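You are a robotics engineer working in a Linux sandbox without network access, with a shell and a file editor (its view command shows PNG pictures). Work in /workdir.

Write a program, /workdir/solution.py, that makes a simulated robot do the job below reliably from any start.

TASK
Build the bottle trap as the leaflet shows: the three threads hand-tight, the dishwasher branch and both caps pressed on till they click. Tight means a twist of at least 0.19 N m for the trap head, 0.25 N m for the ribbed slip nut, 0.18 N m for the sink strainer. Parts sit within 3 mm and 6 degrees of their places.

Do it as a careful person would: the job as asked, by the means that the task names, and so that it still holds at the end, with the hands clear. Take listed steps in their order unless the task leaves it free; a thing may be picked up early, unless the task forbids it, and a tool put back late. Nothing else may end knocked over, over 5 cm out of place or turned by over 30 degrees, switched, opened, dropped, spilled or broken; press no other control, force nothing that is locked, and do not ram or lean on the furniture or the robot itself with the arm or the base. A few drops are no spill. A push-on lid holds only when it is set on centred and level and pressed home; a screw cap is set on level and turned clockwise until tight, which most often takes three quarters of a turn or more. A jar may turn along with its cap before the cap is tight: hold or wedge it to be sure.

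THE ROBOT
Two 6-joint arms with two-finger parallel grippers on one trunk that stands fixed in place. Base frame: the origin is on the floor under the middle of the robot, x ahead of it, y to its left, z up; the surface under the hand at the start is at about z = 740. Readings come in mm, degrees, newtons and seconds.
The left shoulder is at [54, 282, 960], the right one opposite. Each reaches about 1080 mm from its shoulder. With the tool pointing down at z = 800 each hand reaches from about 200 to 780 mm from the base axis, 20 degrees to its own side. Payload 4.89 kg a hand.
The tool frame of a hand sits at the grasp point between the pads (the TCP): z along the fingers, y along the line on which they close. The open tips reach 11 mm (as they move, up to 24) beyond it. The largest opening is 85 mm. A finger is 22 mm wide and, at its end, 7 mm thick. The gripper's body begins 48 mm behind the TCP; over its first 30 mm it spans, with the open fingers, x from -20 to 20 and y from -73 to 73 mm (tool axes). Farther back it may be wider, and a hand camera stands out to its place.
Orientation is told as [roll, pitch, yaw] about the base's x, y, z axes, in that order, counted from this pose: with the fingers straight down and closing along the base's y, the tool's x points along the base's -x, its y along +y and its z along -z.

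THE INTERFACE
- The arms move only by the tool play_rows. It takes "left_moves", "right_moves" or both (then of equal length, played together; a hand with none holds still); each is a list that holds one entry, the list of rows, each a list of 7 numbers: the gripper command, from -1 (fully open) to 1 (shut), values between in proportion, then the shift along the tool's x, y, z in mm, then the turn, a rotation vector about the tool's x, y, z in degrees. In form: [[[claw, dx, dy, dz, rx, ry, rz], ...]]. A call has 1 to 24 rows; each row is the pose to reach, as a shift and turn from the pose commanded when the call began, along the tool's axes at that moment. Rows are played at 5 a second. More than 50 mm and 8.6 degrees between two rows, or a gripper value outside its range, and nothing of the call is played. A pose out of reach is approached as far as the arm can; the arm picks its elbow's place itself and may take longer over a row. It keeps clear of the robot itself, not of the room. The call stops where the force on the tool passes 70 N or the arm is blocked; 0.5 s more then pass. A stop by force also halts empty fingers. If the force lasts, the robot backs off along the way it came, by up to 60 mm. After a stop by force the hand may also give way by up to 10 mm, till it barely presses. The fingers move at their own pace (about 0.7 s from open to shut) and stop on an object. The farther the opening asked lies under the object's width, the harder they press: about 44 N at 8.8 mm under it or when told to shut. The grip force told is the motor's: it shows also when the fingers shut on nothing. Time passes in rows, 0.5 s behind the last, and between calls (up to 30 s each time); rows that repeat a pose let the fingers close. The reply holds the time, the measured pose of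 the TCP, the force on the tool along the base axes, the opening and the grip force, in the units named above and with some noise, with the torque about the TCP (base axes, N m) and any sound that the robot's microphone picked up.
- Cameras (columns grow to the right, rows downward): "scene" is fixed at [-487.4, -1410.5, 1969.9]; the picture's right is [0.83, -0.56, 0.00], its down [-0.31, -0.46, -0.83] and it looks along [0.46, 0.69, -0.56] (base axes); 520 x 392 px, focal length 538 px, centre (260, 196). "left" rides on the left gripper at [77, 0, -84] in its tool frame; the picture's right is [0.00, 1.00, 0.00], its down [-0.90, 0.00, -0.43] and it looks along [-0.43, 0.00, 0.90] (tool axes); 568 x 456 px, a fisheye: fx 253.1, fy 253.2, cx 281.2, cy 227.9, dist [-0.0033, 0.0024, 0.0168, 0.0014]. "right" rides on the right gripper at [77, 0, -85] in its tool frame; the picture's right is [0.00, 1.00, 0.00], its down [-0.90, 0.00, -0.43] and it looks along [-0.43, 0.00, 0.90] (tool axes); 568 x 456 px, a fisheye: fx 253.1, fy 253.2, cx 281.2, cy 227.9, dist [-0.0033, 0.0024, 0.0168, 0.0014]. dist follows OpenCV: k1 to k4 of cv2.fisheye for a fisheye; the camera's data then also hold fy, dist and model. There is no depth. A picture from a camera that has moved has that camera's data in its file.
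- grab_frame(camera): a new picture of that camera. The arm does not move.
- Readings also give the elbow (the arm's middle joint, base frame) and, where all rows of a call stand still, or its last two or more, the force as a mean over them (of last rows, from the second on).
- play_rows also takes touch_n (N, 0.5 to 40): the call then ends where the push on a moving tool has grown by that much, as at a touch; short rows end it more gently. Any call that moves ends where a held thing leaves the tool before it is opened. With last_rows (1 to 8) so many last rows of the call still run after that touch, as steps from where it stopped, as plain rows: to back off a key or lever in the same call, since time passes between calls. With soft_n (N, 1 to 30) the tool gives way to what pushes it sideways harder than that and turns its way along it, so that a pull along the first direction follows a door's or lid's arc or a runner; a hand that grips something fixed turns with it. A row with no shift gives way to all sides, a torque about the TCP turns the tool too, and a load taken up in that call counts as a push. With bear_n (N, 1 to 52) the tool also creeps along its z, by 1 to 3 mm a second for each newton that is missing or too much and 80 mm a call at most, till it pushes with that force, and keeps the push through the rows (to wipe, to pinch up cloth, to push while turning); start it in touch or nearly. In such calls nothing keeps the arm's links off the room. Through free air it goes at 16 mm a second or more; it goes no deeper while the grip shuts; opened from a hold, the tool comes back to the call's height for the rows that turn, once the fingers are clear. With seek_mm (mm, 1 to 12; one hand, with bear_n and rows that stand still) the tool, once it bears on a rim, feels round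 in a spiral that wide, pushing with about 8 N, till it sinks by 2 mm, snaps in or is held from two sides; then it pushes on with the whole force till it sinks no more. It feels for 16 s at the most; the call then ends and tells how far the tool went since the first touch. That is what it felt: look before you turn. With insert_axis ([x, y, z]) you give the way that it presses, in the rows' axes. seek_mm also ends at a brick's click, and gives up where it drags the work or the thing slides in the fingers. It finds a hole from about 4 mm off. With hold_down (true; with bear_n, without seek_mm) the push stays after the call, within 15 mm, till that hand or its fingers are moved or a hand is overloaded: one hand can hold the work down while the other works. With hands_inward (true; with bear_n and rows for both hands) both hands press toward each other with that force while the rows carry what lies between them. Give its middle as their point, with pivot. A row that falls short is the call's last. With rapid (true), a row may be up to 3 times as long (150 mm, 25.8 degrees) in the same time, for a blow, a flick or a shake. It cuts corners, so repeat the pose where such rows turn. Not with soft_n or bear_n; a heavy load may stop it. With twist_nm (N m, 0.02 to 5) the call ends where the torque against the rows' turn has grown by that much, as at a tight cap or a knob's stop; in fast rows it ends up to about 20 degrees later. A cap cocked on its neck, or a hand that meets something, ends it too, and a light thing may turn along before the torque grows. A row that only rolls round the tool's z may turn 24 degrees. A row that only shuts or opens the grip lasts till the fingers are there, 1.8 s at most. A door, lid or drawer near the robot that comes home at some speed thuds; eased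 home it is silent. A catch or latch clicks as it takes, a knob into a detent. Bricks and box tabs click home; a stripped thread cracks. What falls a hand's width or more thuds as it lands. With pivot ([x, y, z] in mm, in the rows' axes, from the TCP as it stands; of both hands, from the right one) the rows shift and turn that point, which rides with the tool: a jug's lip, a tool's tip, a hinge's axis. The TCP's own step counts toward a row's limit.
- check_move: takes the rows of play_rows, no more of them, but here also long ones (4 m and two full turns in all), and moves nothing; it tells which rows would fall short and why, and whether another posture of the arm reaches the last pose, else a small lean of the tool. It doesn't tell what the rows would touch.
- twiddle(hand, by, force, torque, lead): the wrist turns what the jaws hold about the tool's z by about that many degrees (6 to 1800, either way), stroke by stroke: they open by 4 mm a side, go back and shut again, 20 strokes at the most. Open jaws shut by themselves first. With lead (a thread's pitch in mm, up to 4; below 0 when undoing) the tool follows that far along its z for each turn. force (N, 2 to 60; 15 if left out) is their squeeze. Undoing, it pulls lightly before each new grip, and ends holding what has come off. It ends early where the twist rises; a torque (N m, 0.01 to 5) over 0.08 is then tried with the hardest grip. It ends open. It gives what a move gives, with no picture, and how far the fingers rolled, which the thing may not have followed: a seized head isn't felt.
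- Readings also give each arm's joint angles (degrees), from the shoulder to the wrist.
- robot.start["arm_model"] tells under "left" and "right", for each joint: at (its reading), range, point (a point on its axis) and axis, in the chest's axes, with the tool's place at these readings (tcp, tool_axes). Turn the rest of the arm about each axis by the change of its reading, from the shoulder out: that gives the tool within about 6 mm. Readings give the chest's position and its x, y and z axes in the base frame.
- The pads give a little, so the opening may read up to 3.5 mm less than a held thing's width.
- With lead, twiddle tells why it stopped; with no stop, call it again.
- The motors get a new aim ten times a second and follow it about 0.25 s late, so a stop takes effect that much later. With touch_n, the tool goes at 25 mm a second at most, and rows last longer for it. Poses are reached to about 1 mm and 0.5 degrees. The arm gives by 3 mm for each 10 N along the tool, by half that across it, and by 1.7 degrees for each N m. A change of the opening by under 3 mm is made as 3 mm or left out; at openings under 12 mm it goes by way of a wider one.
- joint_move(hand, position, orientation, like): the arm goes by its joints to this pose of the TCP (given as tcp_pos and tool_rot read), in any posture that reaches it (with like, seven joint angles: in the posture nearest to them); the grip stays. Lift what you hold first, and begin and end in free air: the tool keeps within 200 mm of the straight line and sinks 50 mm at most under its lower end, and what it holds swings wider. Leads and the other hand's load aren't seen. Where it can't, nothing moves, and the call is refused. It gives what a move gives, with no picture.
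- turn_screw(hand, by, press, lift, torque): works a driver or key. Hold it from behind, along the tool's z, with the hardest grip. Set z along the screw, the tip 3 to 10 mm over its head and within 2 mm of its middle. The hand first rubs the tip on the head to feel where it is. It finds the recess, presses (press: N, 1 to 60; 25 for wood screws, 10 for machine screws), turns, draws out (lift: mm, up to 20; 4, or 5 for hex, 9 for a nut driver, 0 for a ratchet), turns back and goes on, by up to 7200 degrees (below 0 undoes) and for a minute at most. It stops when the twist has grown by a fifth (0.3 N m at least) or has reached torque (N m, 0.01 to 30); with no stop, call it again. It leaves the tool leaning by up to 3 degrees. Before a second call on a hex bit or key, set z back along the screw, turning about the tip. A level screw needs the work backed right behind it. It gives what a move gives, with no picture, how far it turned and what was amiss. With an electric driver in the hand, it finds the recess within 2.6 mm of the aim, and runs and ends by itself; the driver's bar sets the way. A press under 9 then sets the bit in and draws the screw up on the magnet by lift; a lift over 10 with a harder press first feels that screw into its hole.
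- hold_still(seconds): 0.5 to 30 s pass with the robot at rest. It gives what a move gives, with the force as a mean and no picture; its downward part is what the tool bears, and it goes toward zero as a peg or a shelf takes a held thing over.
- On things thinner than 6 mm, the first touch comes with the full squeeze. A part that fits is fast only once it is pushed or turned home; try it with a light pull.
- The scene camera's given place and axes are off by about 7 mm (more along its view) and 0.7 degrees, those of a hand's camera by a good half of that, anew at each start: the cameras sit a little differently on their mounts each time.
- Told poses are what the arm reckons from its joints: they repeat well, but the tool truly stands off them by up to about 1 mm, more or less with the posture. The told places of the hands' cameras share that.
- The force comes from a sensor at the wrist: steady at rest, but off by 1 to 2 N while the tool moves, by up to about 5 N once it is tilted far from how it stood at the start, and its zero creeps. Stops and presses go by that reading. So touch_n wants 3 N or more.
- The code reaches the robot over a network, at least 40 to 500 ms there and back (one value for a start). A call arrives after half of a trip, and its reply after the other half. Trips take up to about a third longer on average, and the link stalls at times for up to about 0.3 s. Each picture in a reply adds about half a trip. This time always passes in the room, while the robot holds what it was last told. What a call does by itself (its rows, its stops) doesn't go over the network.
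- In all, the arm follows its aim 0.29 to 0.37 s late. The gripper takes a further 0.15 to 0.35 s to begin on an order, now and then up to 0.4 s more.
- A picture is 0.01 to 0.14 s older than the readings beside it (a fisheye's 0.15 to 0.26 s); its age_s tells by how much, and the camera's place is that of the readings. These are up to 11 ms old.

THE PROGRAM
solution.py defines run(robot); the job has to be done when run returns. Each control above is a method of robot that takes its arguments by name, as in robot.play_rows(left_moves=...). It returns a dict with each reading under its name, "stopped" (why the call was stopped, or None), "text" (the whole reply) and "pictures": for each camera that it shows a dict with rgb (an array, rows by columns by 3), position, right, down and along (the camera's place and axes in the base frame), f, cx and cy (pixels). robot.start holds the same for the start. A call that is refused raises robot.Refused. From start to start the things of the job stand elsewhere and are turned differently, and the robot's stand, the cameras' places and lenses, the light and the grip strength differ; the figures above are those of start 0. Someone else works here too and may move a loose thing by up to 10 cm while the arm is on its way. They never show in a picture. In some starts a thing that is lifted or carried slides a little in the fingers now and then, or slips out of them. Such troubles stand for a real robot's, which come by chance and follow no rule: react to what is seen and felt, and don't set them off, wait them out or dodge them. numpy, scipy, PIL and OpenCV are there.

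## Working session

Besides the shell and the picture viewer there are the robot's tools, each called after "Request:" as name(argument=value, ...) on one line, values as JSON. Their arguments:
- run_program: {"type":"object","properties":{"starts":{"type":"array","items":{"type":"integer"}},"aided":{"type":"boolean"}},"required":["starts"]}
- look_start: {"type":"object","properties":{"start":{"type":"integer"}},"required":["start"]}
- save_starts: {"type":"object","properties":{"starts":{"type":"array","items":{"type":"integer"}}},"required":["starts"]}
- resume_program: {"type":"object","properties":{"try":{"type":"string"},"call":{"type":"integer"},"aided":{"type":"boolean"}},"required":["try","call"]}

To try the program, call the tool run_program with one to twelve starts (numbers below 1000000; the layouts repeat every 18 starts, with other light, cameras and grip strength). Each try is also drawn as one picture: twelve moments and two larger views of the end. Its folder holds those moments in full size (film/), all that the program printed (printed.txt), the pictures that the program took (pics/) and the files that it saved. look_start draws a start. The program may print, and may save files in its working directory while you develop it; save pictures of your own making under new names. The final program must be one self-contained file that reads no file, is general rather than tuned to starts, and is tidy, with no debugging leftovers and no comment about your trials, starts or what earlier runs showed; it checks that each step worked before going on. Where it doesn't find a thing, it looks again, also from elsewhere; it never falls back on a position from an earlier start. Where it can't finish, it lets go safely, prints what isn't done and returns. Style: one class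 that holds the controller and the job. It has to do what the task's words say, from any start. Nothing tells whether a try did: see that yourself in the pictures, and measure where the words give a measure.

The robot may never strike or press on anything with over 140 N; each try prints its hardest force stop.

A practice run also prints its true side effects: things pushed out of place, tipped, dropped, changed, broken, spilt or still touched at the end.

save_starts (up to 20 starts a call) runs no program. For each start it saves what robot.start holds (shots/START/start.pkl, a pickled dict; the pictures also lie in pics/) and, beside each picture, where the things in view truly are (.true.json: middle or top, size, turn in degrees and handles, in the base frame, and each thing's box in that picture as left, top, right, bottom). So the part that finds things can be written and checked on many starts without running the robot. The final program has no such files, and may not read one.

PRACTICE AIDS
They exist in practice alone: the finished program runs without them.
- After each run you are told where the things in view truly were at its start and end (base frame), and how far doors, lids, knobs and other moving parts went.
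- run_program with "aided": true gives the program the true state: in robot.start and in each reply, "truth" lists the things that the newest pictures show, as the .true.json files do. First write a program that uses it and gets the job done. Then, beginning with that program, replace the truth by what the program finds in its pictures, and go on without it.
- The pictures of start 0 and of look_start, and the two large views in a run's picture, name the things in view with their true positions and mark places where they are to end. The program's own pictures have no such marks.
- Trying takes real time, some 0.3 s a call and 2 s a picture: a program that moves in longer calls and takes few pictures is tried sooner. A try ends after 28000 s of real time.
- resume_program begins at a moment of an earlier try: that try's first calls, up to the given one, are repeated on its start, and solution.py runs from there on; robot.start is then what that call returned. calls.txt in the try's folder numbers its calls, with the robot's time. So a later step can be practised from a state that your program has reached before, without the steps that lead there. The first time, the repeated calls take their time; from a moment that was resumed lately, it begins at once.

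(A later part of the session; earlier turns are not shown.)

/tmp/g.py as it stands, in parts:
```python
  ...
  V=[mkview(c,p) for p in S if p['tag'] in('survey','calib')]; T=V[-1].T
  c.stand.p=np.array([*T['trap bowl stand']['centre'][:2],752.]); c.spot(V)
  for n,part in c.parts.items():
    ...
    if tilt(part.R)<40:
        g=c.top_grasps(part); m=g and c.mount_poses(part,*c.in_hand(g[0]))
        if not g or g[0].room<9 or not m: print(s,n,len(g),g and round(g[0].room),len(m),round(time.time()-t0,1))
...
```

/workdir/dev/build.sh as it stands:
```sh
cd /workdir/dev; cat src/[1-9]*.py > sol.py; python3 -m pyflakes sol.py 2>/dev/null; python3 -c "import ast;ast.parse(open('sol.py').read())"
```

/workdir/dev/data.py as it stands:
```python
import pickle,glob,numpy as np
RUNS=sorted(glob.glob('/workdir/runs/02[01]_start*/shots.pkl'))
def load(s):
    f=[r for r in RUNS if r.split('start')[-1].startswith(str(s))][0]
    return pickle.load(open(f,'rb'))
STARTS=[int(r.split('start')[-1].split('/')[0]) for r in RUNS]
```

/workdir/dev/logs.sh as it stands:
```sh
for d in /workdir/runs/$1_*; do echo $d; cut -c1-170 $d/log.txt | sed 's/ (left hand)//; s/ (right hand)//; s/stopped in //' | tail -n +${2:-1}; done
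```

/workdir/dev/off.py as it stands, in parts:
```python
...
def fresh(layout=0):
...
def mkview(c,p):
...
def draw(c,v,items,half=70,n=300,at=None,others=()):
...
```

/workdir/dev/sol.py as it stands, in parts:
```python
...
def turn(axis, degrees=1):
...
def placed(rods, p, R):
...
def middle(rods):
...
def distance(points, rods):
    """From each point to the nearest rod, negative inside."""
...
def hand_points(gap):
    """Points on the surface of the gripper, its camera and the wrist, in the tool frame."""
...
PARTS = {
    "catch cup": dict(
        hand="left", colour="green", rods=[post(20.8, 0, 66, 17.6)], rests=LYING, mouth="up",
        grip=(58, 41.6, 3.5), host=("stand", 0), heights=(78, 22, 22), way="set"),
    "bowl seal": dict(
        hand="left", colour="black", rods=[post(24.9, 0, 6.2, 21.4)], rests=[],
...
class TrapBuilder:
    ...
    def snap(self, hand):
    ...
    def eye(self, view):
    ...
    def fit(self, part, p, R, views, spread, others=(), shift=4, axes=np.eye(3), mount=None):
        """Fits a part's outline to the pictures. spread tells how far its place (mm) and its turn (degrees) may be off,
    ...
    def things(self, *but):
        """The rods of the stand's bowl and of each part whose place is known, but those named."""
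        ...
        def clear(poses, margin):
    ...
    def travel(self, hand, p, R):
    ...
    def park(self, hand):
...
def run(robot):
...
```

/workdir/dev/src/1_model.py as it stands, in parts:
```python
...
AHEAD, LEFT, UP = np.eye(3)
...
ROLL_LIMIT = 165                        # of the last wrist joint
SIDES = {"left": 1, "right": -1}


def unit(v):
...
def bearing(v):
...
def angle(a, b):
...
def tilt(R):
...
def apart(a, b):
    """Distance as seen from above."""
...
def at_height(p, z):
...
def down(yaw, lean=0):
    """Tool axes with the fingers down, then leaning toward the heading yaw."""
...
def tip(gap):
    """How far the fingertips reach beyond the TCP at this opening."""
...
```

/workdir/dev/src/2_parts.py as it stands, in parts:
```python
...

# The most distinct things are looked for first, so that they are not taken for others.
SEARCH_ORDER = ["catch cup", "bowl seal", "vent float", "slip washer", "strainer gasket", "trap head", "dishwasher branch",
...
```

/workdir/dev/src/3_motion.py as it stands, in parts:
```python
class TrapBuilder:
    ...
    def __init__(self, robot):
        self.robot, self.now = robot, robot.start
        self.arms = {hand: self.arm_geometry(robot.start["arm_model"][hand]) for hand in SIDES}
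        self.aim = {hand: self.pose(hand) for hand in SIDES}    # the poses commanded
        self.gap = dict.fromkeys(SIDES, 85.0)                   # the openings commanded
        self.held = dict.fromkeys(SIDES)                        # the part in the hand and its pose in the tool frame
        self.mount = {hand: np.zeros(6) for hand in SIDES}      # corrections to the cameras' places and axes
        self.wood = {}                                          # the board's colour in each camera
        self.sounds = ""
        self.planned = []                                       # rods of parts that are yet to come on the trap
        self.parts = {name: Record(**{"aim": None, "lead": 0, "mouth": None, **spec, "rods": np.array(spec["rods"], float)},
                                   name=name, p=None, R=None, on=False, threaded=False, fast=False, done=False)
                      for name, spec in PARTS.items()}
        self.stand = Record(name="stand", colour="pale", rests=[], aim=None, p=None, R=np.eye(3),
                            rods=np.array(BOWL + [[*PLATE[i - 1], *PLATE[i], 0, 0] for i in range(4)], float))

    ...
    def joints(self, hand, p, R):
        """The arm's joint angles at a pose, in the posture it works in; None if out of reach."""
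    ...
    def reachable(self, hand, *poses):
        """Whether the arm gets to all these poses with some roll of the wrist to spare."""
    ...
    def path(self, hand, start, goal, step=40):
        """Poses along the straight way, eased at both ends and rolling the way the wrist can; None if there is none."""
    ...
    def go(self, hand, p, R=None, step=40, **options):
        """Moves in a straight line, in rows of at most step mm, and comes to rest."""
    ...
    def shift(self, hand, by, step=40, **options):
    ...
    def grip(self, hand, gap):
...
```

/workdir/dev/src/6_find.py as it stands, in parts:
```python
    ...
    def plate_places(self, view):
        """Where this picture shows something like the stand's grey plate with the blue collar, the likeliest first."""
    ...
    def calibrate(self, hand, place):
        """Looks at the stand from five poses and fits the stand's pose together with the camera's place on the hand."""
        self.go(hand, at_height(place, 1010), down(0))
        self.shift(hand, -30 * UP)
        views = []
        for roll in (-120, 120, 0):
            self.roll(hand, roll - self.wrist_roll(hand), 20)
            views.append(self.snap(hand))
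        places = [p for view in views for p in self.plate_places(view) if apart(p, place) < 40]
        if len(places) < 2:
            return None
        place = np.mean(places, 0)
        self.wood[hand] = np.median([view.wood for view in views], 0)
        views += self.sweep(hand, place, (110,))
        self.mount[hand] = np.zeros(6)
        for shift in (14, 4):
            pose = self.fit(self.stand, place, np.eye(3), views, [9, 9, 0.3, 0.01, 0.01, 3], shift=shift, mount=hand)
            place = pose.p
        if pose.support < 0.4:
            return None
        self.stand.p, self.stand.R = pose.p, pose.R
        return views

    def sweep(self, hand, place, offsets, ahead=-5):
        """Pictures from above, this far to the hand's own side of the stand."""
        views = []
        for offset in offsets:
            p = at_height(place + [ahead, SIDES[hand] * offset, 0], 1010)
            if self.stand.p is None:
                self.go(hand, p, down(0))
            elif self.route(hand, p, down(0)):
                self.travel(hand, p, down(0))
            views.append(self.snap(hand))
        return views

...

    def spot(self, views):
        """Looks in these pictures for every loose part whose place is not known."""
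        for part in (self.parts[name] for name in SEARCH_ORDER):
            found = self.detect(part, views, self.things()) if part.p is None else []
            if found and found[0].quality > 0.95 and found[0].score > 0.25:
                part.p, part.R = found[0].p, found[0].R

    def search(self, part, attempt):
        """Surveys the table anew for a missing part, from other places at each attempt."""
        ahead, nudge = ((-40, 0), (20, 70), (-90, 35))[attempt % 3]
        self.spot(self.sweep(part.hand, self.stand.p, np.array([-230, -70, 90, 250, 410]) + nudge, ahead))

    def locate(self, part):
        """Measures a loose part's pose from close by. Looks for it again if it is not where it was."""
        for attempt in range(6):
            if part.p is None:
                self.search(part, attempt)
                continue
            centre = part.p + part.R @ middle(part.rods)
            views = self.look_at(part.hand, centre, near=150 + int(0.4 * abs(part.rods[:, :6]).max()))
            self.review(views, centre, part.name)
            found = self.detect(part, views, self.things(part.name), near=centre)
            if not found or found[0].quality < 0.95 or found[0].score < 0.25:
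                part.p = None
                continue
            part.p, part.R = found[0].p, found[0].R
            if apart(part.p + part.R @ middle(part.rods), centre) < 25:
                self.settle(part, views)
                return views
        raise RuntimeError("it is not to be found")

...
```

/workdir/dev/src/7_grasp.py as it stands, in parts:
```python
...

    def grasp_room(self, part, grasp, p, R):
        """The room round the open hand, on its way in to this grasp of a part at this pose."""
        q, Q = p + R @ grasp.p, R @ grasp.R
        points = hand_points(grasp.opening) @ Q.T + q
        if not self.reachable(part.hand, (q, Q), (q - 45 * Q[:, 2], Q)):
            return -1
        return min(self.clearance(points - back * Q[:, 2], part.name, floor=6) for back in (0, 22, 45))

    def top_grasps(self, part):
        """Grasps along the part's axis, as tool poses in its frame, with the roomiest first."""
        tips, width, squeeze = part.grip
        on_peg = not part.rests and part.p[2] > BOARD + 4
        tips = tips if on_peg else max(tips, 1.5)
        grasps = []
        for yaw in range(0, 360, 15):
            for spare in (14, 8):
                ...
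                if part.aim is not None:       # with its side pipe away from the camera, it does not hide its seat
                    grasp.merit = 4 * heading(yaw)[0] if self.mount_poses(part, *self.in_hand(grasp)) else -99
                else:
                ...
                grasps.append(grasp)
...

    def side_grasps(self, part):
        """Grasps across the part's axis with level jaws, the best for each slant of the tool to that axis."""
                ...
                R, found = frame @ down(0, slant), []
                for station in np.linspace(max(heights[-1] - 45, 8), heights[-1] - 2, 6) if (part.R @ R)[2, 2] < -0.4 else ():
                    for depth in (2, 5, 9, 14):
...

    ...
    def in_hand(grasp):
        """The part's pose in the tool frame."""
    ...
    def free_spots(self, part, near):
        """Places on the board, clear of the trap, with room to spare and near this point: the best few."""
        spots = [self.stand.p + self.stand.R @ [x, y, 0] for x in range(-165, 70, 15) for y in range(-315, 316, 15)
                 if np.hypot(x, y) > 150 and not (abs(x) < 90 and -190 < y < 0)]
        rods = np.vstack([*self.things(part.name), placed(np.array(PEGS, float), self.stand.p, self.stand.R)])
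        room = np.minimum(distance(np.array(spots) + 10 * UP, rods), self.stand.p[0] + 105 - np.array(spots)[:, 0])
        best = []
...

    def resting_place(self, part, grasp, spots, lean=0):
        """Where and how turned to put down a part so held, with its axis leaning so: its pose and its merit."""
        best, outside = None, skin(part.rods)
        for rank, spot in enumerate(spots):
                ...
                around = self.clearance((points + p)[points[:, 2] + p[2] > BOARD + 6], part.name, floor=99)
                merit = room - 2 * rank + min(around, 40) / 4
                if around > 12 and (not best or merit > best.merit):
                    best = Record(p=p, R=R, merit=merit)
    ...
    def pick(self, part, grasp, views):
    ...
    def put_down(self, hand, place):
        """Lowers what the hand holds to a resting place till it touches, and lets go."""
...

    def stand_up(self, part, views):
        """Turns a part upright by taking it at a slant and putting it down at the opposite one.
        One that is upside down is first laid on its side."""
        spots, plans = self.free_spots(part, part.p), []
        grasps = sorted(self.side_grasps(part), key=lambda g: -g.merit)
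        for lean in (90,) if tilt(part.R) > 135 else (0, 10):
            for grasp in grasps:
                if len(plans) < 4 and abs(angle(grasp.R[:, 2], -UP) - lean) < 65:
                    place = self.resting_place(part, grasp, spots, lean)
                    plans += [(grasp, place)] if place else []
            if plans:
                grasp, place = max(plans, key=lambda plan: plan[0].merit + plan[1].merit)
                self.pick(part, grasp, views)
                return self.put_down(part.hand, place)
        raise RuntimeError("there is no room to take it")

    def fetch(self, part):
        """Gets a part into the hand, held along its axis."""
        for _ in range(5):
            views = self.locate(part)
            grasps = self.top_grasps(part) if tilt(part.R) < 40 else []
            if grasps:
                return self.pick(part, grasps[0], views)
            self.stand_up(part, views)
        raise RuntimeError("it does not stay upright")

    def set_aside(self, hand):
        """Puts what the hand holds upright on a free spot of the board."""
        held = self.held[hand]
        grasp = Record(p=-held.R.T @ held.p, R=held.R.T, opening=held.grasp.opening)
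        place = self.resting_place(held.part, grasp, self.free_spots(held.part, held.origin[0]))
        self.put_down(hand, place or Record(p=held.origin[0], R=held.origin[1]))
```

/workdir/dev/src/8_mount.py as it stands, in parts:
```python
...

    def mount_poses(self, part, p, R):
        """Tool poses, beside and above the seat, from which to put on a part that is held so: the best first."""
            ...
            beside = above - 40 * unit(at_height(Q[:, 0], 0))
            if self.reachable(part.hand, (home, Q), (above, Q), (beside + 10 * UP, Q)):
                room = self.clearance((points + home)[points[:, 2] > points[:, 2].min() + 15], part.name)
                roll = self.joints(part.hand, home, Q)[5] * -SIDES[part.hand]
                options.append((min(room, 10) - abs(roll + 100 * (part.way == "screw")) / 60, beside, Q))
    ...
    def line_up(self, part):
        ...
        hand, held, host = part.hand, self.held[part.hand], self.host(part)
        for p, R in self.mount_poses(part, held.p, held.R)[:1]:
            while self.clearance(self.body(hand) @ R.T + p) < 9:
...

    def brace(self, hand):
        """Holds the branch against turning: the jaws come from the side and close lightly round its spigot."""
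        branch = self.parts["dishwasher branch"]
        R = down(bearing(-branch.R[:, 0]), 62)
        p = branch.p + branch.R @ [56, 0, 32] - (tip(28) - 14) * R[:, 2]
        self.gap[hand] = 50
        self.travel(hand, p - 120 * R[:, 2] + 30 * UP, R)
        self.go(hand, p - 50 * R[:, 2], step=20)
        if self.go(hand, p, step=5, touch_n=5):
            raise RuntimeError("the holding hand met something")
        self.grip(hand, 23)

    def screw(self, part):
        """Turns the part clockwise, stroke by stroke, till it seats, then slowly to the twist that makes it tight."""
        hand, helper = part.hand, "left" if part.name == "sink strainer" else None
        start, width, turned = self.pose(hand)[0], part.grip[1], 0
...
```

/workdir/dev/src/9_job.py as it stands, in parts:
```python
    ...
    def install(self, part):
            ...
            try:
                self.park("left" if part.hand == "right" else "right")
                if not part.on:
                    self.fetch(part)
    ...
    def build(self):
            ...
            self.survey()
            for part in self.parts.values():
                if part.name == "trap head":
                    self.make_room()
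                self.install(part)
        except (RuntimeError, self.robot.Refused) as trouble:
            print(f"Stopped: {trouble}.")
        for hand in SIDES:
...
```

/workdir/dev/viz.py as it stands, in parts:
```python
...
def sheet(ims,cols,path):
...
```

```bash
cd /workdir/dev/src; cat > /tmp/sub.py <<'EOF'
import os
def sub(f,a,b):
    f=os.path.join('/workdir/dev/src',f); s=open(f).read(); assert s.count(a)==1,(f,s.count(a),a); open(f,'w').write(s.replace(a,b))
def between(f,a,b,new):
    f=os.path.join('/workdir/dev/src',f); s=open(f).read(); i=s.index(a); j=s.index(b,i) if b else len(s); open(f,'w').write(s[:i]+new+s[j:])
EOF
PYTHONPATH=/tmp python3 - <<'EOF'
from sub import *
sub('1_model.py','SIDES = {"left": 1, "right": -1}\n','SIDES = {"left": 1, "right": -1}\nOTHER = {"left": "right", "right": "left"}\n')
sub('2_parts.py','# The most distinct','''# How each hand holds the branch against turning while the other screws the strainer in: the point between its pads,
# its heading from the branch's side pipe and its lean, and its opening on the way in and on the branch.
BRACES = {"left": ((56, 0, 32), 180, 62, 50, 23), "right": ((0, 0, 17), -20, 75, 60, 36)}

# The most distinct''')
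between('8_mount.py','    def brace(','    def screw(','''    def brace(self, hand):
        """Holds the branch against turning, from the side."""
        branch, (point, yaw, lean, opening, gap) = self.parts["dishwasher branch"], BRACES[hand]
        R = down(bearing(branch.R[:, 0]) + yaw, lean)
        p = branch.p + branch.R @ point - 10 * R[:, 2]
        self.gap[hand] = opening
        self.travel(hand, p - 120 * R[:, 2] + 30 * UP, R)
        self.go(hand, p - 50 * R[:, 2], step=20)
        if self.go(hand, p, step=5, touch_n=5):
            raise RuntimeError("the holding hand met something")
        self.grip(hand, gap)

''')
sub('8_mount.py','part.hand, "left" if part.name == "sink strainer" else None','part.hand, part.name == "sink strainer" and OTHER[part.hand]')
sub('3_motion.py','name=name, p=None, R=None, on=False,','name=name, p=None, R=None, fitter=None, on=False,')
sub('6_find.py','''        self.go(hand, at_height(place, 1010), down(0))
        self.shift(hand, -30 * UP)
''','''        self.go(hand, self.within_reach(hand, at_height(place, 1020)), down(0))
        self.shift(hand, -40 * UP)
''')
between('6_find.py','    def sweep(','    def spot(','''    def within_reach(self, hand, p):
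        """The nearest place to p, toward the arm's foot, at which the hand can point down."""
        while not self.reachable(hand, (p + 15 * UP, down(0))) and apart(p, self.arms[hand].base) > 600:
            p = p + 10 * unit(at_height(self.arms[hand].base - p, 0))
        return p

    def sweep(self, hand, place, offsets, ahead=-5):
        """Pictures from above, this far to the hand's own side of the stand."""
        views = []
        for offset in offsets:
            p = self.within_reach(hand, at_height(place + [ahead, SIDES[hand] * offset, 0], 1010))
            if self.stand.p is None:
                self.go(hand, p, down(0))
            else:
                self.travel(hand, p, down(0))
            views.append(self.snap(hand))
        return views

    def find_stand(self, hand):
        for x, y in ((620, 60), (680, -60), (560, 200), (520, -40)):
            self.go(hand, self.within_reach(hand, np.array([x, y, 1050.0])), down(0))
            for place in self.plate_places(self.snap(hand)):
                views = self.calibrate(hand, place)
                if views:
                    return views
        raise RuntimeError("the stand is not to be seen")

    def survey(self):
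        """Finds the stand, corrects both cameras and notes where the parts lie."""
        views = []
        for hand in SIDES:
            self.go(hand, np.array([430, 430 * SIDES[hand], 1080.0]), down(0))
        for hand in ("right", "left"):
            views += self.find_stand(hand)[2:] + self.sweep(hand, self.stand.p, (270, 420))
            self.park(hand)
        self.spot(views)

''')
sub('6_find.py','if found and found[0].quality > 0.95 and found[0].score > 0.25:','if found and found[0].quality > 0.95 and found[0].score > 0.15:')
between('6_find.py','    def search(','            centre = part.p + part.R @ middle','''    def search(self, attempt):
        """Surveys the table anew for missing parts, from other places at each attempt."""
        ahead, nudge = ((-40, 0), (20, 70), (-90, 35))[attempt % 3]
        views = []
        for hand in SIDES:
            self.park(OTHER[hand])
            views += self.sweep(hand, self.stand.p, np.array([70, 230, 390]) + nudge, ahead)
        self.spot(views)

    def locate(self, part):
        """Measures a loose part's pose from close by, with a hand that can take it there: if possible the one that is to
        fit it. Looks for it again if it is not where it was."""
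        for attempt in range(6):
            if part.p is None:
                self.search(attempt)
                continue
            part.hand = part.fitter if self.serves(part.fitter, part, part.p) else OTHER[part.fitter]
            self.park(OTHER[part.hand])
''')
sub('6_find.py','found[0].quality < 0.95 or found[0].score < 0.25','found[0].quality < 0.95 or found[0].score < 0.15')
sub('7_grasp.py','''    def grasp_room(''','''    def serves(self, hand, part, place):
        """Whether a hand can look at a part at this place, take it and lift it clear."""
        return self.reachable(hand, (at_height(place, 960 + 0.6 * part.rods[:, 5].max()), down(0)))

    def grasp_room(''')
sub('7_grasp.py','''and -190 < y < 0)]
''','''and -190 < y < 0)]
        spots = [spot for spot in spots if all(self.serves(hand, part, spot) for hand in {part.hand, part.fitter})]
''')
sub('7_grasp.py','if self.mount_poses(part, *self.in_hand(grasp)) else -99','if self.mount_poses(part.fitter, part, *self.in_hand(grasp)) else -99')
sub('8_mount.py','def mount_poses(self, part, p, R):','def mount_poses(self, hand, part, p, R):')
sub('8_mount.py','self.reachable(part.hand, (home, Q)','self.reachable(hand, (home, Q)')
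sub('8_mount.py','self.joints(part.hand, home, Q)[5] * -SIDES[part.hand]','self.joints(hand, home, Q)[5] * -SIDES[hand]')
sub('8_mount.py','self.mount_poses(part, held.p, held.R)','self.mount_poses(hand, part, held.p, held.R)')
between('7_grasp.py','    def stand_up(','    def set_aside(','''    def stand_up(self, part, views):
        """Turns a part upright by taking it at a slant and putting it down at another. One that is upside down, or
        that can't be taken at such a slant where it lies, is first laid on its side on a free spot."""
        spots, plans = self.free_spots(part, part.p), []
        grasps = sorted(self.side_grasps(part), key=lambda g: -g.merit)
        for lean in (90,) if tilt(part.R) > 135 else (0, 10, tilt(part.R)):
            for grasp in grasps:
                if len(plans) < 5 and abs(angle(grasp.R[:, 2], -UP) - lean) < 55 + 0.6 * part.rods[:, 5].max():
                    place = self.resting_place(part, grasp, spots, lean)
                    plans += [(grasp, place)] if place else []
            if plans:
                grasp, place = max(plans, key=lambda plan: plan[0].merit + plan[1].merit)
                self.pick(part, grasp, views)
                return self.put_down(part.hand, place)
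        raise RuntimeError("there is no room to take it")

    def fetch(self, part):
        """Gets a part into the hand that is to fit it, held along its axis; by way of the other hand if need be."""
        for _ in range(6):
            views = self.locate(part)
            grasps = self.top_grasps(part) if tilt(part.R) < 40 else []
            if not grasps:
                self.stand_up(part, views)
                continue
            self.pick(part, grasps[0], views)
            if part.hand == part.fitter:
                return
            self.set_aside(part.hand)
        raise RuntimeError("it does not stay upright")

''')
sub('7_grasp.py','''                merit = room - 2 * rank + min(around, 40) / 4
''','''                merit = room - 2 * rank + min(around, 40) / 4 - 5 * (lean > 45) * (1 + R[0, 2])
''')
sub('7_grasp.py','''with its axis leaning so: its pose and its merit."""''','''with its axis leaning so: its pose and its merit.
        A part that is laid on its side is best taken again if its top points to the robot."""''')
sub('9_job.py','''                self.park("left" if part.hand == "right" else "right")
                if not part.on:''','''                if not part.on:''')
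sub('9_job.py','''                    self.park("left" if part.hand == "right" else "right")
''','')
sub('9_job.py','''            for part in self.parts.values():
                if part.name == "trap head":''','''            for part in self.parts.values():
                grasp = Record(p=(part.grip[0] + tip(part.grip[1])) * UP, R=down(0))
                able = self.mount_poses(part.hand, part, *self.in_hand(grasp))
                part.fitter = part.hand if able else OTHER[part.hand]
            for part in self.parts.values():
                if part.name == "trap head":''')
EOF
cd /workdir; sh dev/build.sh; sed -i 's/c.spot(V)$/c.spot(V)\n  for part in c.parts.values(): part.fitter=part.hand/; s/c.mount_poses(part,/c.mount_poses(part.hand,part,/' /tmp/g.py
export OMP_NUM_THREADS=1; (python3 /tmp/g.py 108 110 113 > /tmp/o1 2>&1 & python3 /tmp/g.py 115 117 119 > /tmp/o2 2>&1; wait); cat /tmp/o1 /tmp/o2
```

```text
108 trap head 96 slant 50 w 40.8 room 20 merit 17 p [-2. 13. 83.] [-30. 300.   0.] t0 m24 1.1
108 dip tube 89 slant 90 w 32.0 room 14 merit 23 p [-15.  -2. 120.] [-150.  -15.    0.] t0 m24 2.6
108 spigot cap 44 6 22 0.2
110 trap head 96 there is no room to take it 0.7
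110 spigot cap 91 slant 40 w 24.8 room 7 merit 12 p [-14.   0.  27.] [-150. -315.    0.] t0 m18 3.9
113 trap head 113 slant 50 w 40.8 room 17 merit 17 p [-1. 14. 83.] [-15. 270.   0.] t0 m24 1.0
113 vent cap 82 slant 60 w 30.8 room 6 merit 12 p [-19.   0.  25.] [ 16. 317.   3.] t10 m24 3.3
113 strainer gasket 12 9 22 0.3
115 spigot cap 93 slant 70 w 24.8 room 9 merit 19 p [-18.   0.  17.] [-166. -316.    2.] t10 m16 3.9
117 trap head 97 there is no room to take it 0.6
117 dip tube 90 slant 90 w 32.0 room 11 merit 22 p [-15.   2. 154.] [-150.  -15.    0.] t0 m24 2.4
117 spigot cap 44 16 0 0.2
119 trap head 95 there is no room to take it 1.1
119 vent cap 90 slant 70 w 30.8 room 12 merit 23 p [-14.   1.  19.] [-60. 315.   0.] t0 m17 6.3
```

```bash
cd /workdir; PYTHONPATH=/tmp python3 - <<'EOF'
from sub import *
sub('7_grasp.py','np.linspace(max(heights[-1] - 45, 8), heights[-1] - 2, 6) if','heights[-1] - np.array([0, 3, 7, 12, 18, 40]) if')
EOF
sh dev/build.sh; cat > /tmp/g3.py <<'EOF'
import sys; sys.path.insert(0,'/workdir/dev')
from off import *
for s in (110,117,119):
  c,V,T=pickle.load(open(f'/tmp/c{s}.pkl','rb')); part=c.parts['trap head']; part.fitter='left'; print(s)
  print([(round(angle(g.R[:,2],-UP)),round(g.room)) for g in c.side_grasps(part)])
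  for sg in(1,-1):
   across=sg*np.cross(part.R[:,2],UP); frame=turn(UP,bearing(across@part.R)-90)
   for slant in(-90,90,-70,70,-50,50):
    R=frame@down(0,slant)
    if (part.R@R)[2,2]>-.4: continue
    w=40.8; g=Record(p=73.5*UP+(5-tip(w))*R[:,2],R=R,opening=w+12); q,Q=part.p+part.R@g.p,part.R@R
    P=hand_points(53)@Q.T+q; near=min(((round(distance(P,placed(o.rods,o.p,o.R)).min()),n) for n,o in c.parts.items() if o.p is not None and o is not part))
    j=c.joints('left',q,Q)
    print(sg,slant,round(c.grasp_room(part,g,part.p,part.R),1),near,j if j is None else j.round(),[round(float(distance(hand_points(gap)@R.T+g.p-b*R[:,2],part.rods).min()),1) for gap,b in((w,0),(w+12,0),(w+12,20))])
EOF
OMP_NUM_THREADS=1 python3 /tmp/g3.py
```

```text
110
[(60, 13), (70, 19), (70, 23), (80, 16), (80, 21), (90, 18), (90, 22), (100, 18), (100, 23)]
1 -90 -1 (58, 'vent float') None [0.6, 4.6, 7.5]
1 -70 -1 (46, 'vent float') None [0.0, 4.3, 11.8]
1 -50 -1 (31, 'vent float') None [0.3, 5.4, 13.0]
-1 90 26.5 (58, 'vent float') [  8.  38.  91. 123.  90.  -1.] [0.6, 4.6, 7.5]
-1 70 23.1 (46, 'vent float') [ 8. 49. 70. 92. 90. -1.] [0.0, 4.3, 11.8]
-1 50 -14.8 (31, 'vent float') [ 9. 64. 43. 61. 91. -1.] [0.3, 5.4, 13.0]
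117
[]
1 -90 -8.5 (-9, 'catch cup') [ 14.  48.  75. 123.  97.  91.] [0.6, 4.6, 7.5]
1 -70 -8.5 (-9, 'catch cup') [ 21.  52.  70. 118. 117.  98.] [0.0, 4.3, 11.8]
1 -50 -9.0 (-9, 'catch cup') [ 26.  58.  64. 109. 136. 108.] [0.3, 5.4, 13.0]
-1 90 -8.5 (-9, 'catch cup') [ 14.  48.  75. 123.  97. -89.] [0.6, 4.6, 7.5]
-1 70 -8.5 (-9, 'catch cup') [ 21.  52.  70. 118. 117. -82.] [0.0, 4.3, 11.8]
-1 50 -9.0 (-9, 'catch cup') [ 26.  58.  64. 109. 136. -72.] [0.3, 5.4, 13.0]
119
[(100, 17), (100, 22), (90, 17), (90, 22), (80, 12), (80, 17), (70, 12), (70, 15), (80, 15), (80, 20), (90, 17), (90, 22), (100, 17), (100, 22)]
1 -90 25.8 (37, 'bowl seal') [ 11.  31. 109. 144.  93.  36.] [0.6, 4.6, 7.5]
1 -70 3.0 (3, 'catch cup') [ 17.  33. 118. 170. 107.  39.] [0.0, 4.3, 11.8]
1 -50 -18.9 (-19, 'catch cup') [ 23.  42. 121. 197. 122.  38.] [0.3, 5.4, 13.0]
-1 90 25.8 (37, 'bowl seal') [  11.   31.  109.  144.   93. -144.] [0.6, 4.6, 7.5]
-1 70 14.9 (15, 'catch cup') [  17.   33.  118.  170.  107. -141.] [0.0, 4.3, 11.8]
-1 50 -12.7 (-13, 'catch cup') [  23.   42.  121.  197.  122. -142.] [0.3, 5.4, 13.0]
```

Request:
run_program(starts=[180,194], aided=true)

```text
start 180: the program ran to its end; ended at 649 s after 349 calls; force stops 0; side effects: trap tube is still touched; picture: runs/022_start180/film.png
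truly, at the start (base frame, mm): catch cup middle [507.0, 309.0, 785.0], turned 24.0 degrees; bowl seal middle [445.0, 400.0, 763.0], turned -90.0 degrees; vent float middle [685.0, 401.0, 764.0], turned 49.0 degrees; dip tube middle [541.0, -319.0, 756.0], turned -180.0 degrees; slip washer middle [435.0, 10.0, 764.0], turned -90.0 degrees; strainer gasket middle [535.0, -150.0, 763.0], turned -90.0 degrees; strainer insert middle [606.0, -58.0, 770.0], turned 10.0 degrees; trap head middle [536.0, 435.0, 775.0], turned 105.0 degrees; vent cap middle [631.0, 344.0, 765.0], turned -127.0 degrees; ribbed slip nut middle [417.0, -65.0, 763.0], turned -35.0 degrees; dishwasher branch middle [531.0, -15.0, 779.0], turned 75.0 degrees; spigot cap middle [429.0, -216.0, 750.0], turned -71.0 degrees; sink strainer middle [635.0, 10.0, 772.0], turned -90.0 degrees; yellow dish towel middle [770.0, -341.0, 769.0], its own corners [[883.0, -394.0, 746.0], [785.0, -349.0, 741.0], [692.0, -293.0, 741.0], [800.0, -279.0, 741.0]], 16% lying open; trap bowl stand middle [585.0, 150.0, 791.0], turned -90.0 degrees; trap parts board middle [640.0, 150.0, 761.0], turned -90.0 degrees
truly, at the end (base frame, mm): catch cup middle [584.0, 150.0, 807.0], turned 130.0 degrees; dip tube middle [540.0, -319.0, 800.0], turned -180.0 degrees; slip washer middle [435.0, 10.0, 764.0], turned -90.0 degrees; strainer gasket middle [535.0, -150.0, 763.0], turned -90.0 degrees; strainer insert middle [606.0, -58.0, 770.0], turned 10.0 degrees; trap head middle [582.0, 119.0, 857.0], turned -95.0 degrees; vent cap middle [580.0, 86.0, 893.0], turned -113.0 degrees; ribbed slip nut middle [417.0, -65.0, 763.0], turned -35.0 degrees; dishwasher branch middle [531.0, -15.0, 779.0], turned 75.0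 degrees; spigot cap middle [429.0, -216.0, 750.0], turned -71.0 degrees; sink strainer middle [635.0, 10.0, 772.0], turned -90.0 degrees; yellow dish towel middle [770.0, -341.0, 769.0], its own corners [[883.0, -394.0, 746.0], [785.0, -349.0, 741.0], [692.0, -293.0, 741.0], [800.0, -279.0, 741.0]], 16% lying open; trap bowl stand middle [585.0, 150.0, 791.0], turned -90.0 degrees; trap parts board middle [640.0, 150.0, 761.0], turned -90.0 degrees
The vent float: it does not go on to its seat.
The dip tube: no free way to a place.
Stopped: no free way to a place.
The right hand stays where it is: no free way to a place.
Not done: dip tube, slip washer, ribbed slip nut, dishwasher branch, spigot cap, strainer gasket, sink strainer, strainer insert.

start 194: the program ran to its end; ended at 984 s after 518 calls; force stops 0; side effects: none; picture: runs/022_start194/film.png
truly, at the start (base frame, mm): catch cup middle [699.0, 122.0, 785.0], turned 156.0 degrees; bowl seal middle [495.0, 250.0, 763.0], turned -90.0 degrees; vent float middle [552.0, 164.0, 764.0], turned 35.0 degrees; dip tube middle [606.0, -375.0, 822.0], turned 21.0 degrees; slip washer middle [485.0, -140.0, 764.0], turned -90.0 degrees; strainer gasket middle [585.0, -300.0, 763.0], turned -90.0 degrees; strainer insert middle [685.0, -220.0, 770.0], turned -90.0 degrees; trap head middle [595.0, 248.0, 789.0], turned -90.0 degrees; vent cap middle [526.0, 337.0, 765.0], turned -159.0 degrees; ribbed slip nut middle [477.0, -234.0, 763.0], turned 79.0 degrees; dishwasher branch middle [498.0, -49.0, 779.0], turned -63.0 degrees; spigot cap middle [676.0, -377.0, 750.0], turned 52.0 degrees; sink strainer middle [683.0, -121.0, 772.0], turned 95.0 degrees; yellow dish towel middle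 [820.0, -491.0, 769.0], its own corners [[933.0, -545.0, 746.0], [835.0, -499.0, 741.0], [741.0, -443.0, 741.0], [850.0, -430.0, 741.0]], 16% lying open; trap bowl stand middle [635.0, 0.0, 791.0], turned -90.0 degrees; trap parts board middle [690.0, 0.0, 761.0], turned -90.0 degrees
truly, at the end (base frame, mm): catch cup middle [634.0, 0.0, 807.0], turned 13.0 degrees; vent float middle [589.0, 149.0, 764.0], turned 165.0 degrees; dip tube middle [606.0, -375.0, 822.0], turned 21.0 degrees; slip washer middle [485.0, -140.0, 764.0], turned -90.0 degrees; strainer gasket middle [585.0, -300.0, 763.0], turned -90.0 degrees; strainer insert middle [685.0, -220.0, 770.0], turned -90.0 degrees; trap head middle [632.0, -31.0, 857.0], turned -95.0 degrees; vent cap middle [526.0, 337.0, 765.0], turned -159.0 degrees; ribbed slip nut middle [477.0, -234.0, 763.0], turned 79.0 degrees; dishwasher branch middle [498.0, -49.0, 779.0], turned -63.0 degrees; spigot cap middle [676.0, -377.0, 750.0], turned 52.0 degrees; sink strainer middle [470.0, 89.0, 772.0], turned 86.0 degrees
The vent float: it does not go on to its seat.
The vent float: it does not go on to its seat.
The vent float: it slipped out of the fingers.
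The vent float: it is not on the trap.
The vent float: it slipped out of the fingers.
The vent float: it does not go on to its seat.
Stopped: the vent float would not go on.
Not done: vent float, vent cap, dip tube, slip washer, ribbed slip nut, dishwasher branch, spigot cap, strainer gasket, sink strainer, strainer insert.
```

```bash
cd /workdir; sh dev/logs.sh 022
```

```text
/workdir/runs/022_start180
survey 52 S 585.5,149.2,752.0 -0.1 -3.1,0.3,-3.5,-0.1,0.1,-0.1 -0.1,-1.9,-1.7,-0.3,0.0,0.6 missing []
== catch cup call 52 pic 14 t=74.9
  located q=0.79+0.66 err=-0.1,-0.6,0.2 t0/0
  grip room=20 slant=0 w=41.6 g=40.7/18.4 F=0.5,0.4,0.4
  lineup held d=-1.5,-0.7,2.4 tilt=0.0 host d=0.3,0.1 sup=0.88,0.88,0.93 tint=0.70
  lowered z=19.9 want 22 touch F=0.8,-0.4,1.7 
  inspect True d=-1.9,-0.3,-0.2 t=0.8 sup=0.80 tint=0.94 err=0.7,-0.7,-0.0 t0/0 [774.0, 840.0]
== bowl seal call 82 pic 20 t=142.8
  located q=0.78+0.69 err=0.5,-0.8,0.3 t0/0
  grip room=12 slant=0 w=49.8 g=49.6/0.9 F=0.8,0.2,0.5
  lineup held d=-0.5,-0.7,3.5 tilt=0.0 host d=-0.0,0.2 sup=0.79,0.80,0.94 tint=0.99
  lowered z=84.2 want 78 free F=0.6,0.4,0.5 
  inspect True d=-1.4,0.5,0.7 t=0.2 sup=0.88 tint=0.69 err=0.4,-0.3,0.2 t0/0 [830.0, 836.0]
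== trap head call 111 pic 26 t=193.8
  located q=0.81+0.68 err=-0.5,-0.4,0.6 t96/96 y105.2/105.0
  grip room=19 slant=70 w=40.8 g=40.3/35.8 F=1.4,1.1,0.8
  put down trap head -30,285,-0 lean 0 dz=0.4
  located q=0.54+0.73 err=0.1,-0.7,0.3 t0/0 y30.1/30.0
  grip room=20 slant=0 w=40.8 g=40.7/36.7 F=0.2,0.2,1.3
  lineup held d=-1.4,0.1,1.0 tilt=0.0 host d=-0.1,-0.2 sup=0.80,0.81,0.90 tint=0.25
  lowered z=73.9 want 74 touch F=-2.6,3.1,1.1 
  stroke 71 tot 1061 stop Mz=-0.02 z=68.0
  stroke 26 tot 1087 stop Mz=0.05 z=67.0
  inspect True d=-0.2,0.5,0.4 t=0.2 sup=0.62 tint=0.53 err=2.4,-1.1,0.1 t0/0 y-92.0/-95.0 [820.0, 894.0]
== vent float call 205 pic 35 t=402.4
  located q=0.83+0.62 err=0.8,-0.2,0.4 t0/0
  grip room=20 slant=0 w=14.8 g=15.1/18.2 F=0.5,0.8,3.2
  lineup held d=-1.1,-0.4,2.3 tilt=0.0 host d=0.7,-0.3 sup=0.74,0.68,0.64 tint=0.77
  lowered z=135.2 want 123 touch F=0.3,0.5,0.8 
  lowered z=136.8 want 123 touch F=-0.2,0.2,1.0 
  lowered z=134.8 want 123 touch F=0.0,0.6,1.0 
  lowered z=136.1 want 123 touch F=-0.2,0.1,1.0 
  lowered z=135.8 want 123 touch F=-0.3,0.6,2.1 
  lowered z=136.8 want 123 touch F=-0.1,0.4,0.6 
  lowered z=135.4 want 123 touch F=-0.4,0.9,1.2 
  lowered z=135.0 want 123 touch F=-0.5,0.1,0.7 
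  lowered z=136.9 want 123 touch F=0.3,0.2,0.7 
!! The vent float: it does not go on to its seat.
  put down vent float 0,300,-0 lean 0 dz=-1.1
  located q=0.85+0.69 err=0.5,-0.5,0.4 t0/0
  grip room=20 slant=0 w=14.8 g=15.1/18.5 F=1.0,0.8,1.3
  lineup held d=-2.7,-0.3,1.4 tilt=0.0 host d=-0.1,0.2 sup=0.74,0.73,0.63 tint=0.77
  lowered z=135.5 want 123 touch F=-0.3,0.3,1.2 
  lowered z=137.4 want 123 touch F=0.4,0.6,1.3 
  lowered z=122.6 want 123 touch F=0.9,0.1,1.0 
  inspect True d=-1.9,-0.5,0.5 t=1.8 sup=0.57 tint=0.89 err=1.2,-0.7,0.0 t0/0 [875.0, 899.0]
== vent cap call 293 pic 45 t=548.0
  located q=0.80+0.57 err=0.7,-0.8,0.3 t0/0
  grip room=20 slant=0 w=30.8 g=30.9/34.4 F=0.2,0.9,1.6
  lineup held d=-0.9,-0.7,1.4 tilt=0.0 host d=-0.3,-0.2 sup=0.65,0.59,0.62 tint=0.99
  lowered z=136.5 want 129.7 touch F=0.3,0.4,0.8 
  lowered z=136.8 want 129.7 touch F=0.9,0.3,1.0 
  lowered z=128.4 want 129.7 touch F=0.0,0.1,1.7 
  push True tips=141.5
  inspect True d=-3.1,1.0,0.9 t=2.6 sup=0.63 tint=0.92 err=-0.0,-0.2,0.9 t3/0 [880.0, 906.0]
== dip tube call 332 pic 51 t=612.5
  located q=0.84+0.84 err=-1.2,-1.2,0.2 t90/90
  grip room=13 slant=100 w=32.0 g=31.3/30.5 F=0.3,-0.3,0.4
!! The dip tube: no free way to a place.
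!! Stopped: no free way to a place.
!! The right hand stays where it is: no free way to a place.
!! Not done: dip tube, slip washer, ribbed slip nut, dishwasher branch, spigot cap, strainer gasket, sink strainer, strainer insert.
end 349 649.0 cpu 45
/workdir/runs/022_start194
survey 52 S 635.2,-0.0,752.0 0.0 3.3,2.5,3.6,0.1,-0.2,0.4 6.3,3.8,-0.6,-0.0,-0.2,0.3 missing []
== catch cup call 52 pic 14 t=75.9
  located q=0.74+0.68 err=0.1,0.2,0.1 t0/0
  grip room=20 slant=0 w=41.6 g=41.5/17.0 F=0.1,-0.1,2.7
  lineup held d=-1.0,-0.6,1.9 tilt=0.0 host d=-0.2,-0.4 sup=0.84,0.85,0.93 tint=0.78
  lowered z=20.3 want 22 touch F=0.4,0.2,1.2 
  inspect True d=-0.7,1.5,-0.6 t=1.0 sup=0.82 tint=0.93 err=0.1,0.2,-0.1 t0/0 [774.0, 840.0]
== bowl seal call 82 pic 20 t=151.5
  located q=0.73+0.63 err=-0.0,0.3,0.4 t0/0
  grip room=12 slant=0 w=49.8 g=49.6/0.0 F=-0.6,0.7,0.0
  lineup held d=-0.9,-0.1,2.4 tilt=0.0 host d=0.2,0.2 sup=0.75,0.66,0.91 tint=0.99
  lowered z=84.6 want 78 free F=0.3,0.6,-0.2 
  inspect True d=-0.5,0.6,0.3 t=0.1 sup=0.78 tint=0.71 err=-0.2,0.3,0.1 t0/0 [830.0, 836.0]
  located q=0.69+0.61 err=1.2,0.3,0.2 t0/0
  grip room=20 slant=0 w=57.8 g=57.7/39.4 F=-0.3,0.3,0.0
  put down sink strainer -165,90,-0 lean 0 dz=0.8
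== trap head call 136 pic 29 t=259.1
  located q=0.49+0.73 err=-0.2,-0.6,0.4 t0/0 y-89.9/-90.0
  grip room=20 slant=0 w=40.8 g=40.9/41.2 F=1.3,0.5,0.1
  lineup held d=-0.6,-0.6,0.9 tilt=0.0 host d=-0.2,0.7 sup=0.83,0.81,0.95 tint=0.25
  lowered z=82.2 want 74 touch F=0.7,0.1,-1.3 
  lowered z=83.2 want 74 touch F=0.7,0.7,-1.7 
  lowered z=73.9 want 74 touch F=3.9,-1.6,-2.2 
  stroke 71 tot 1061 stop Mz=-0.19 z=68.5
  stroke 20 tot 1080 stop Mz=-0.16 z=67.5
  inspect True d=-0.5,-0.2,0.1 t=0.2 sup=0.62 tint=0.39 err=2.2,-0.6,0.0 t0/0 y-90.6/-95.0 [820.0, 894.0]
== vent float call 211 pic 35 t=416.6
  located q=0.84+0.66 err=0.5,0.2,0.4 t0/0
  grip room=20 slant=0 w=14.8 g=15.2/17.4 F=1.0,0.8,0.4
  lineup held d=-1.1,0.0,1.2 tilt=0.0 host d=0.6,-0.5 sup=0.65,0.60,0.65 tint=0.81
  lowered z=136.9 want 123 touch F=0.9,0.4,0.9 
  lowered z=137.7 want 123 touch F=1.1,0.6,0.7 
  lowered z=135.3 want 123 touch F=0.3,0.6,1.0 
  lowered z=136.5 want 123 touch F=0.5,0.3,0.9 
  lowered z=137.5 want 123 touch F=1.1,0.4,0.6 
  lowered z=137.6 want 123 touch F=0.7,0.3,0.7 
  lowered z=135.9 want 123 touch F=1.3,1.0,0.4 
  lowered z=136.0 want 123 touch F=0.4,-0.5,0.5 
  lowered z=137.6 want 123 touch F=1.0,1.1,1.3 
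!! The vent float: it does not go on to its seat.
  put down vent float -61,165,-0 lean 0 dz=-0.4
  located q=0.83+0.68 err=-1.0,0.5,0.6 t0/0
  grip room=20 slant=0 w=14.8 g=15.2/17.1 F=0.9,0.4,0.3
  lineup held d=-0.9,-0.0,1.7 tilt=0.0 host d=0.0,0.1 sup=0.64,0.65,0.64 tint=0.83
  lowered z=137.1 want 123 touch F=0.3,0.7,1.1 
  lowered z=137.5 want 123 touch F=0.9,0.2,1.7 
  lowered z=135.2 want 123 touch F=1.2,0.1,-0.1 
  lowered z=136.6 want 123 touch F=0.6,0.1,1.1 
  lowered z=137.4 want 123 touch F=1.5,0.4,0.5 
  lowered z=137.6 want 123 touch F=0.6,-0.3,0.7 
  lowered z=135.2 want 123 touch F=0.8,-0.1,-0.4 
  lowered z=135.3 want 123 touch F=1.0,-1.0,0.6 
  lowered z=137.5 want 123 touch F=0.9,-0.4,0.1 
!! The vent float: it does not go on to its seat.
  put down vent float -61,165,-0 lean 0 dz=-0.4
  located q=0.86+0.72 err=-0.1,-0.0,0.5 t0/0
  grip room=20 slant=0 w=14.8 g=14.9/17.6 F=1.1,0.1,0.3
  lineup held d=-0.3,-0.2,3.6 tilt=0.0 host d=-0.2,-0.1 sup=0.75,0.69,0.65 tint=0.80
   STOP 340 row 4: the held thing left the tool; the commanded pose is now the measured one
   HEARD 340 : thud
!! The vent float: it slipped out of the fingers.
!! The vent float: it is not on the trap.
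  located q=0.84+0.63 err=0.6,-0.5,0.7 t88/90
  grip room=13 slant=90 w=14.8 g=14.3/18.9 F=0.4,-0.1,-1.0
   STOP 389 row 10: the held thing left the tool; the commanded pose is now the measured one
   HEARD 389 : thud
!! The vent float: it slipped out of the fingers.
  located q=0.86+0.61 err=0.3,-0.3,2.1 t110/90
  grip room=14 slant=110 w=14.8 g=13.9/17.6 F=0.9,0.1,0.3
  put down vent float -21,153,15 lean 110 dz=-0.4
  located q=0.84+0.60 err=0.4,0.7,0.4 t84/90
  grip room=6 slant=40 w=14.8 g=15.2/22.4 F=-1.6,0.7,0.3
  put down vent float -46,150,-0 lean 0 dz=1.4
  located q=0.84+0.68 err=0.5,-0.0,0.4 t0/180
  grip room=20 slant=0 w=14.8 g=15.2/17.2 F=0.4,0.8,-0.1
  lineup held d=-0.9,0.0,1.0 tilt=0.0 host d=0.0,0.3 sup=0.64,0.62,0.62 tint=0.84
  lowered z=137.0 want 123 touch F=0.1,0.4,0.3 
  lowered z=137.8 want 123 touch F=0.2,0.7,1.3 
  lowered z=136.1 want 123 touch F=0.5,0.7,1.0 
  lowered z=137.5 want 123 touch F=0.6,0.8,0.0 
  lowered z=137.1 want 123 touch F=0.7,1.0,0.0 
  lowered z=137.8 want 123 touch F=1.5,0.9,0.7 
  lowered z=136.2 want 123 touch F=1.2,0.6,0.3 
  lowered z=136.3 want 123 touch F=0.4,-0.2,0.2 
  lowered z=137.9 want 123 touch F=0.6,0.6,1.0 
!! The vent float: it does not go on to its seat.
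  put down vent float -46,150,-0 lean 0 dz=-0.3
!! Stopped: the vent float would not go on.
!! Not done: vent float, vent cap, dip tube, slip washer, ribbed slip nut, dishwasher branch, spigot cap, strainer gasket, sink strainer, strainer insert.
end 518 984.0 cpu 62
```

```bash
cd /workdir; cat >> dev/off.py <<'EOF'
import glob
def pics(run):
    f=open(glob.glob(f'/workdir/runs/{run}*/pics.pkl')[0],'rb'); out=[]
    while True:
        try: out.append(pickle.load(f))
        except Exception: return out
def restore(p):
    c=fresh(); st=pickle.loads(pickle.dumps(p['state']))
    for n,o in st['parts'].items():
        for k,v in vars(c.parts[n]).items():
            if k in PARTS[n] and k!='hand' or not hasattr(o,k): setattr(o,k,v)
    vars(c).update(st); return c,mkview(c,p)
EOF
cat > /tmp/b.py <<'EOF'
import sys; sys.path.insert(0,'/workdir/dev')
from off import *
ims=[]
for run in('022_start180','022_start194'):
  P=pics(run)
  for i,p in enumerate(P):
    if p['tag'] not in PARTS: continue
    c,v=restore(p); part=c.parts[p['tag']]
    if 'take' in p['where'] and part.p is not None and tilt(part.R)<1:
        o=c.fit(part,part.p,part.R,[v],[9,9,9,.01,.01,2],c.things(part.name),shift=2)
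        print(run[-3:],i,part.name,'take',((o.p-part.p)@v.R).round(1),'dist',round(np.linalg.norm(part.p+middle(part.rods)-c.eye(v))))
    if 'line_up' in p['where']:
        h=c.held[p['hand']]; part=h.part; q,R=v.tcp+v.R@h.p,v.R@h.R
        o=c.fit(part,q,R,[v],[9,9,9,.01,.01,2],shift=4); print(run[-3:],i,part.name,'HELD',((o.p-q)@v.R).round(1))
        host=c.host(part); 
        if len(ims)<12: ims.append(draw(c,v,[(part,o.p,o.R),(host,host.p,host.R)],100,500,at=v.tcp+v.R@[25,0,40]))
sheet(ims[:9],3,'/tmp/a.png')
EOF
OMP_NUM_THREADS=1 python3 /tmp/b.py
```

```text
180 16 catch cup take [-0.8  0.3  1. ] dist 196
180 17 catch cup HELD [-1.5 -0.7  2.4]
180 22 bowl seal take [-0.1  0.3  0.4] dist 165
180 23 bowl seal HELD [-0.5 -0.7  3.4]
180 31 trap head take [-0.9 -0.2  0.8] dist 198
180 32 trap head HELD [-1.4  0.1  1. ]
180 37 vent float take [-0.9 -0.6  0.3] dist 175
180 38 vent float HELD [-2.7 -0.3  4.5]
180 41 vent float take [-1.5  0.4  1.8] dist 176
180 42 vent float HELD [-3.7 -0.2  2.6]
180 47 vent cap take [-0.5 -0.   0.9] dist 169
180 48 vent cap HELD [-0.8 -0.7  1.3]
194 16 catch cup take [-1.4 -0.2  2.4] dist 188
194 17 catch cup HELD [-1.  -0.6  2. ]
194 22 bowl seal take [-0.5 -0.3  0.8] dist 158
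194 23 bowl seal HELD [-1.  -0.1  2.4]
194 28 bowl seal take [0. 0. 0.] dist 228
194 31 trap head take [-0.1 -0.   0.3] dist 182
194 32 trap head HELD [-0.6 -0.6  0.9]
194 37 vent float take [-0.9  0.1  0.5] dist 168
194 38 vent float HELD [-2.1 -0.1  2.5]
194 41 vent float take [-0.4  0.1 -0.7] dist 167
194 42 vent float HELD [-1.7 -0.2  2.7]
194 45 vent float take [-0.2 -0.5  0.5] dist 167
194 46 vent float HELD [-1.4 -0.2  5.4]
194 74 vent float take [-0.7  0.2 -0.2] dist 168
194 75 vent float HELD [-2.  -0.1  2.4]
```

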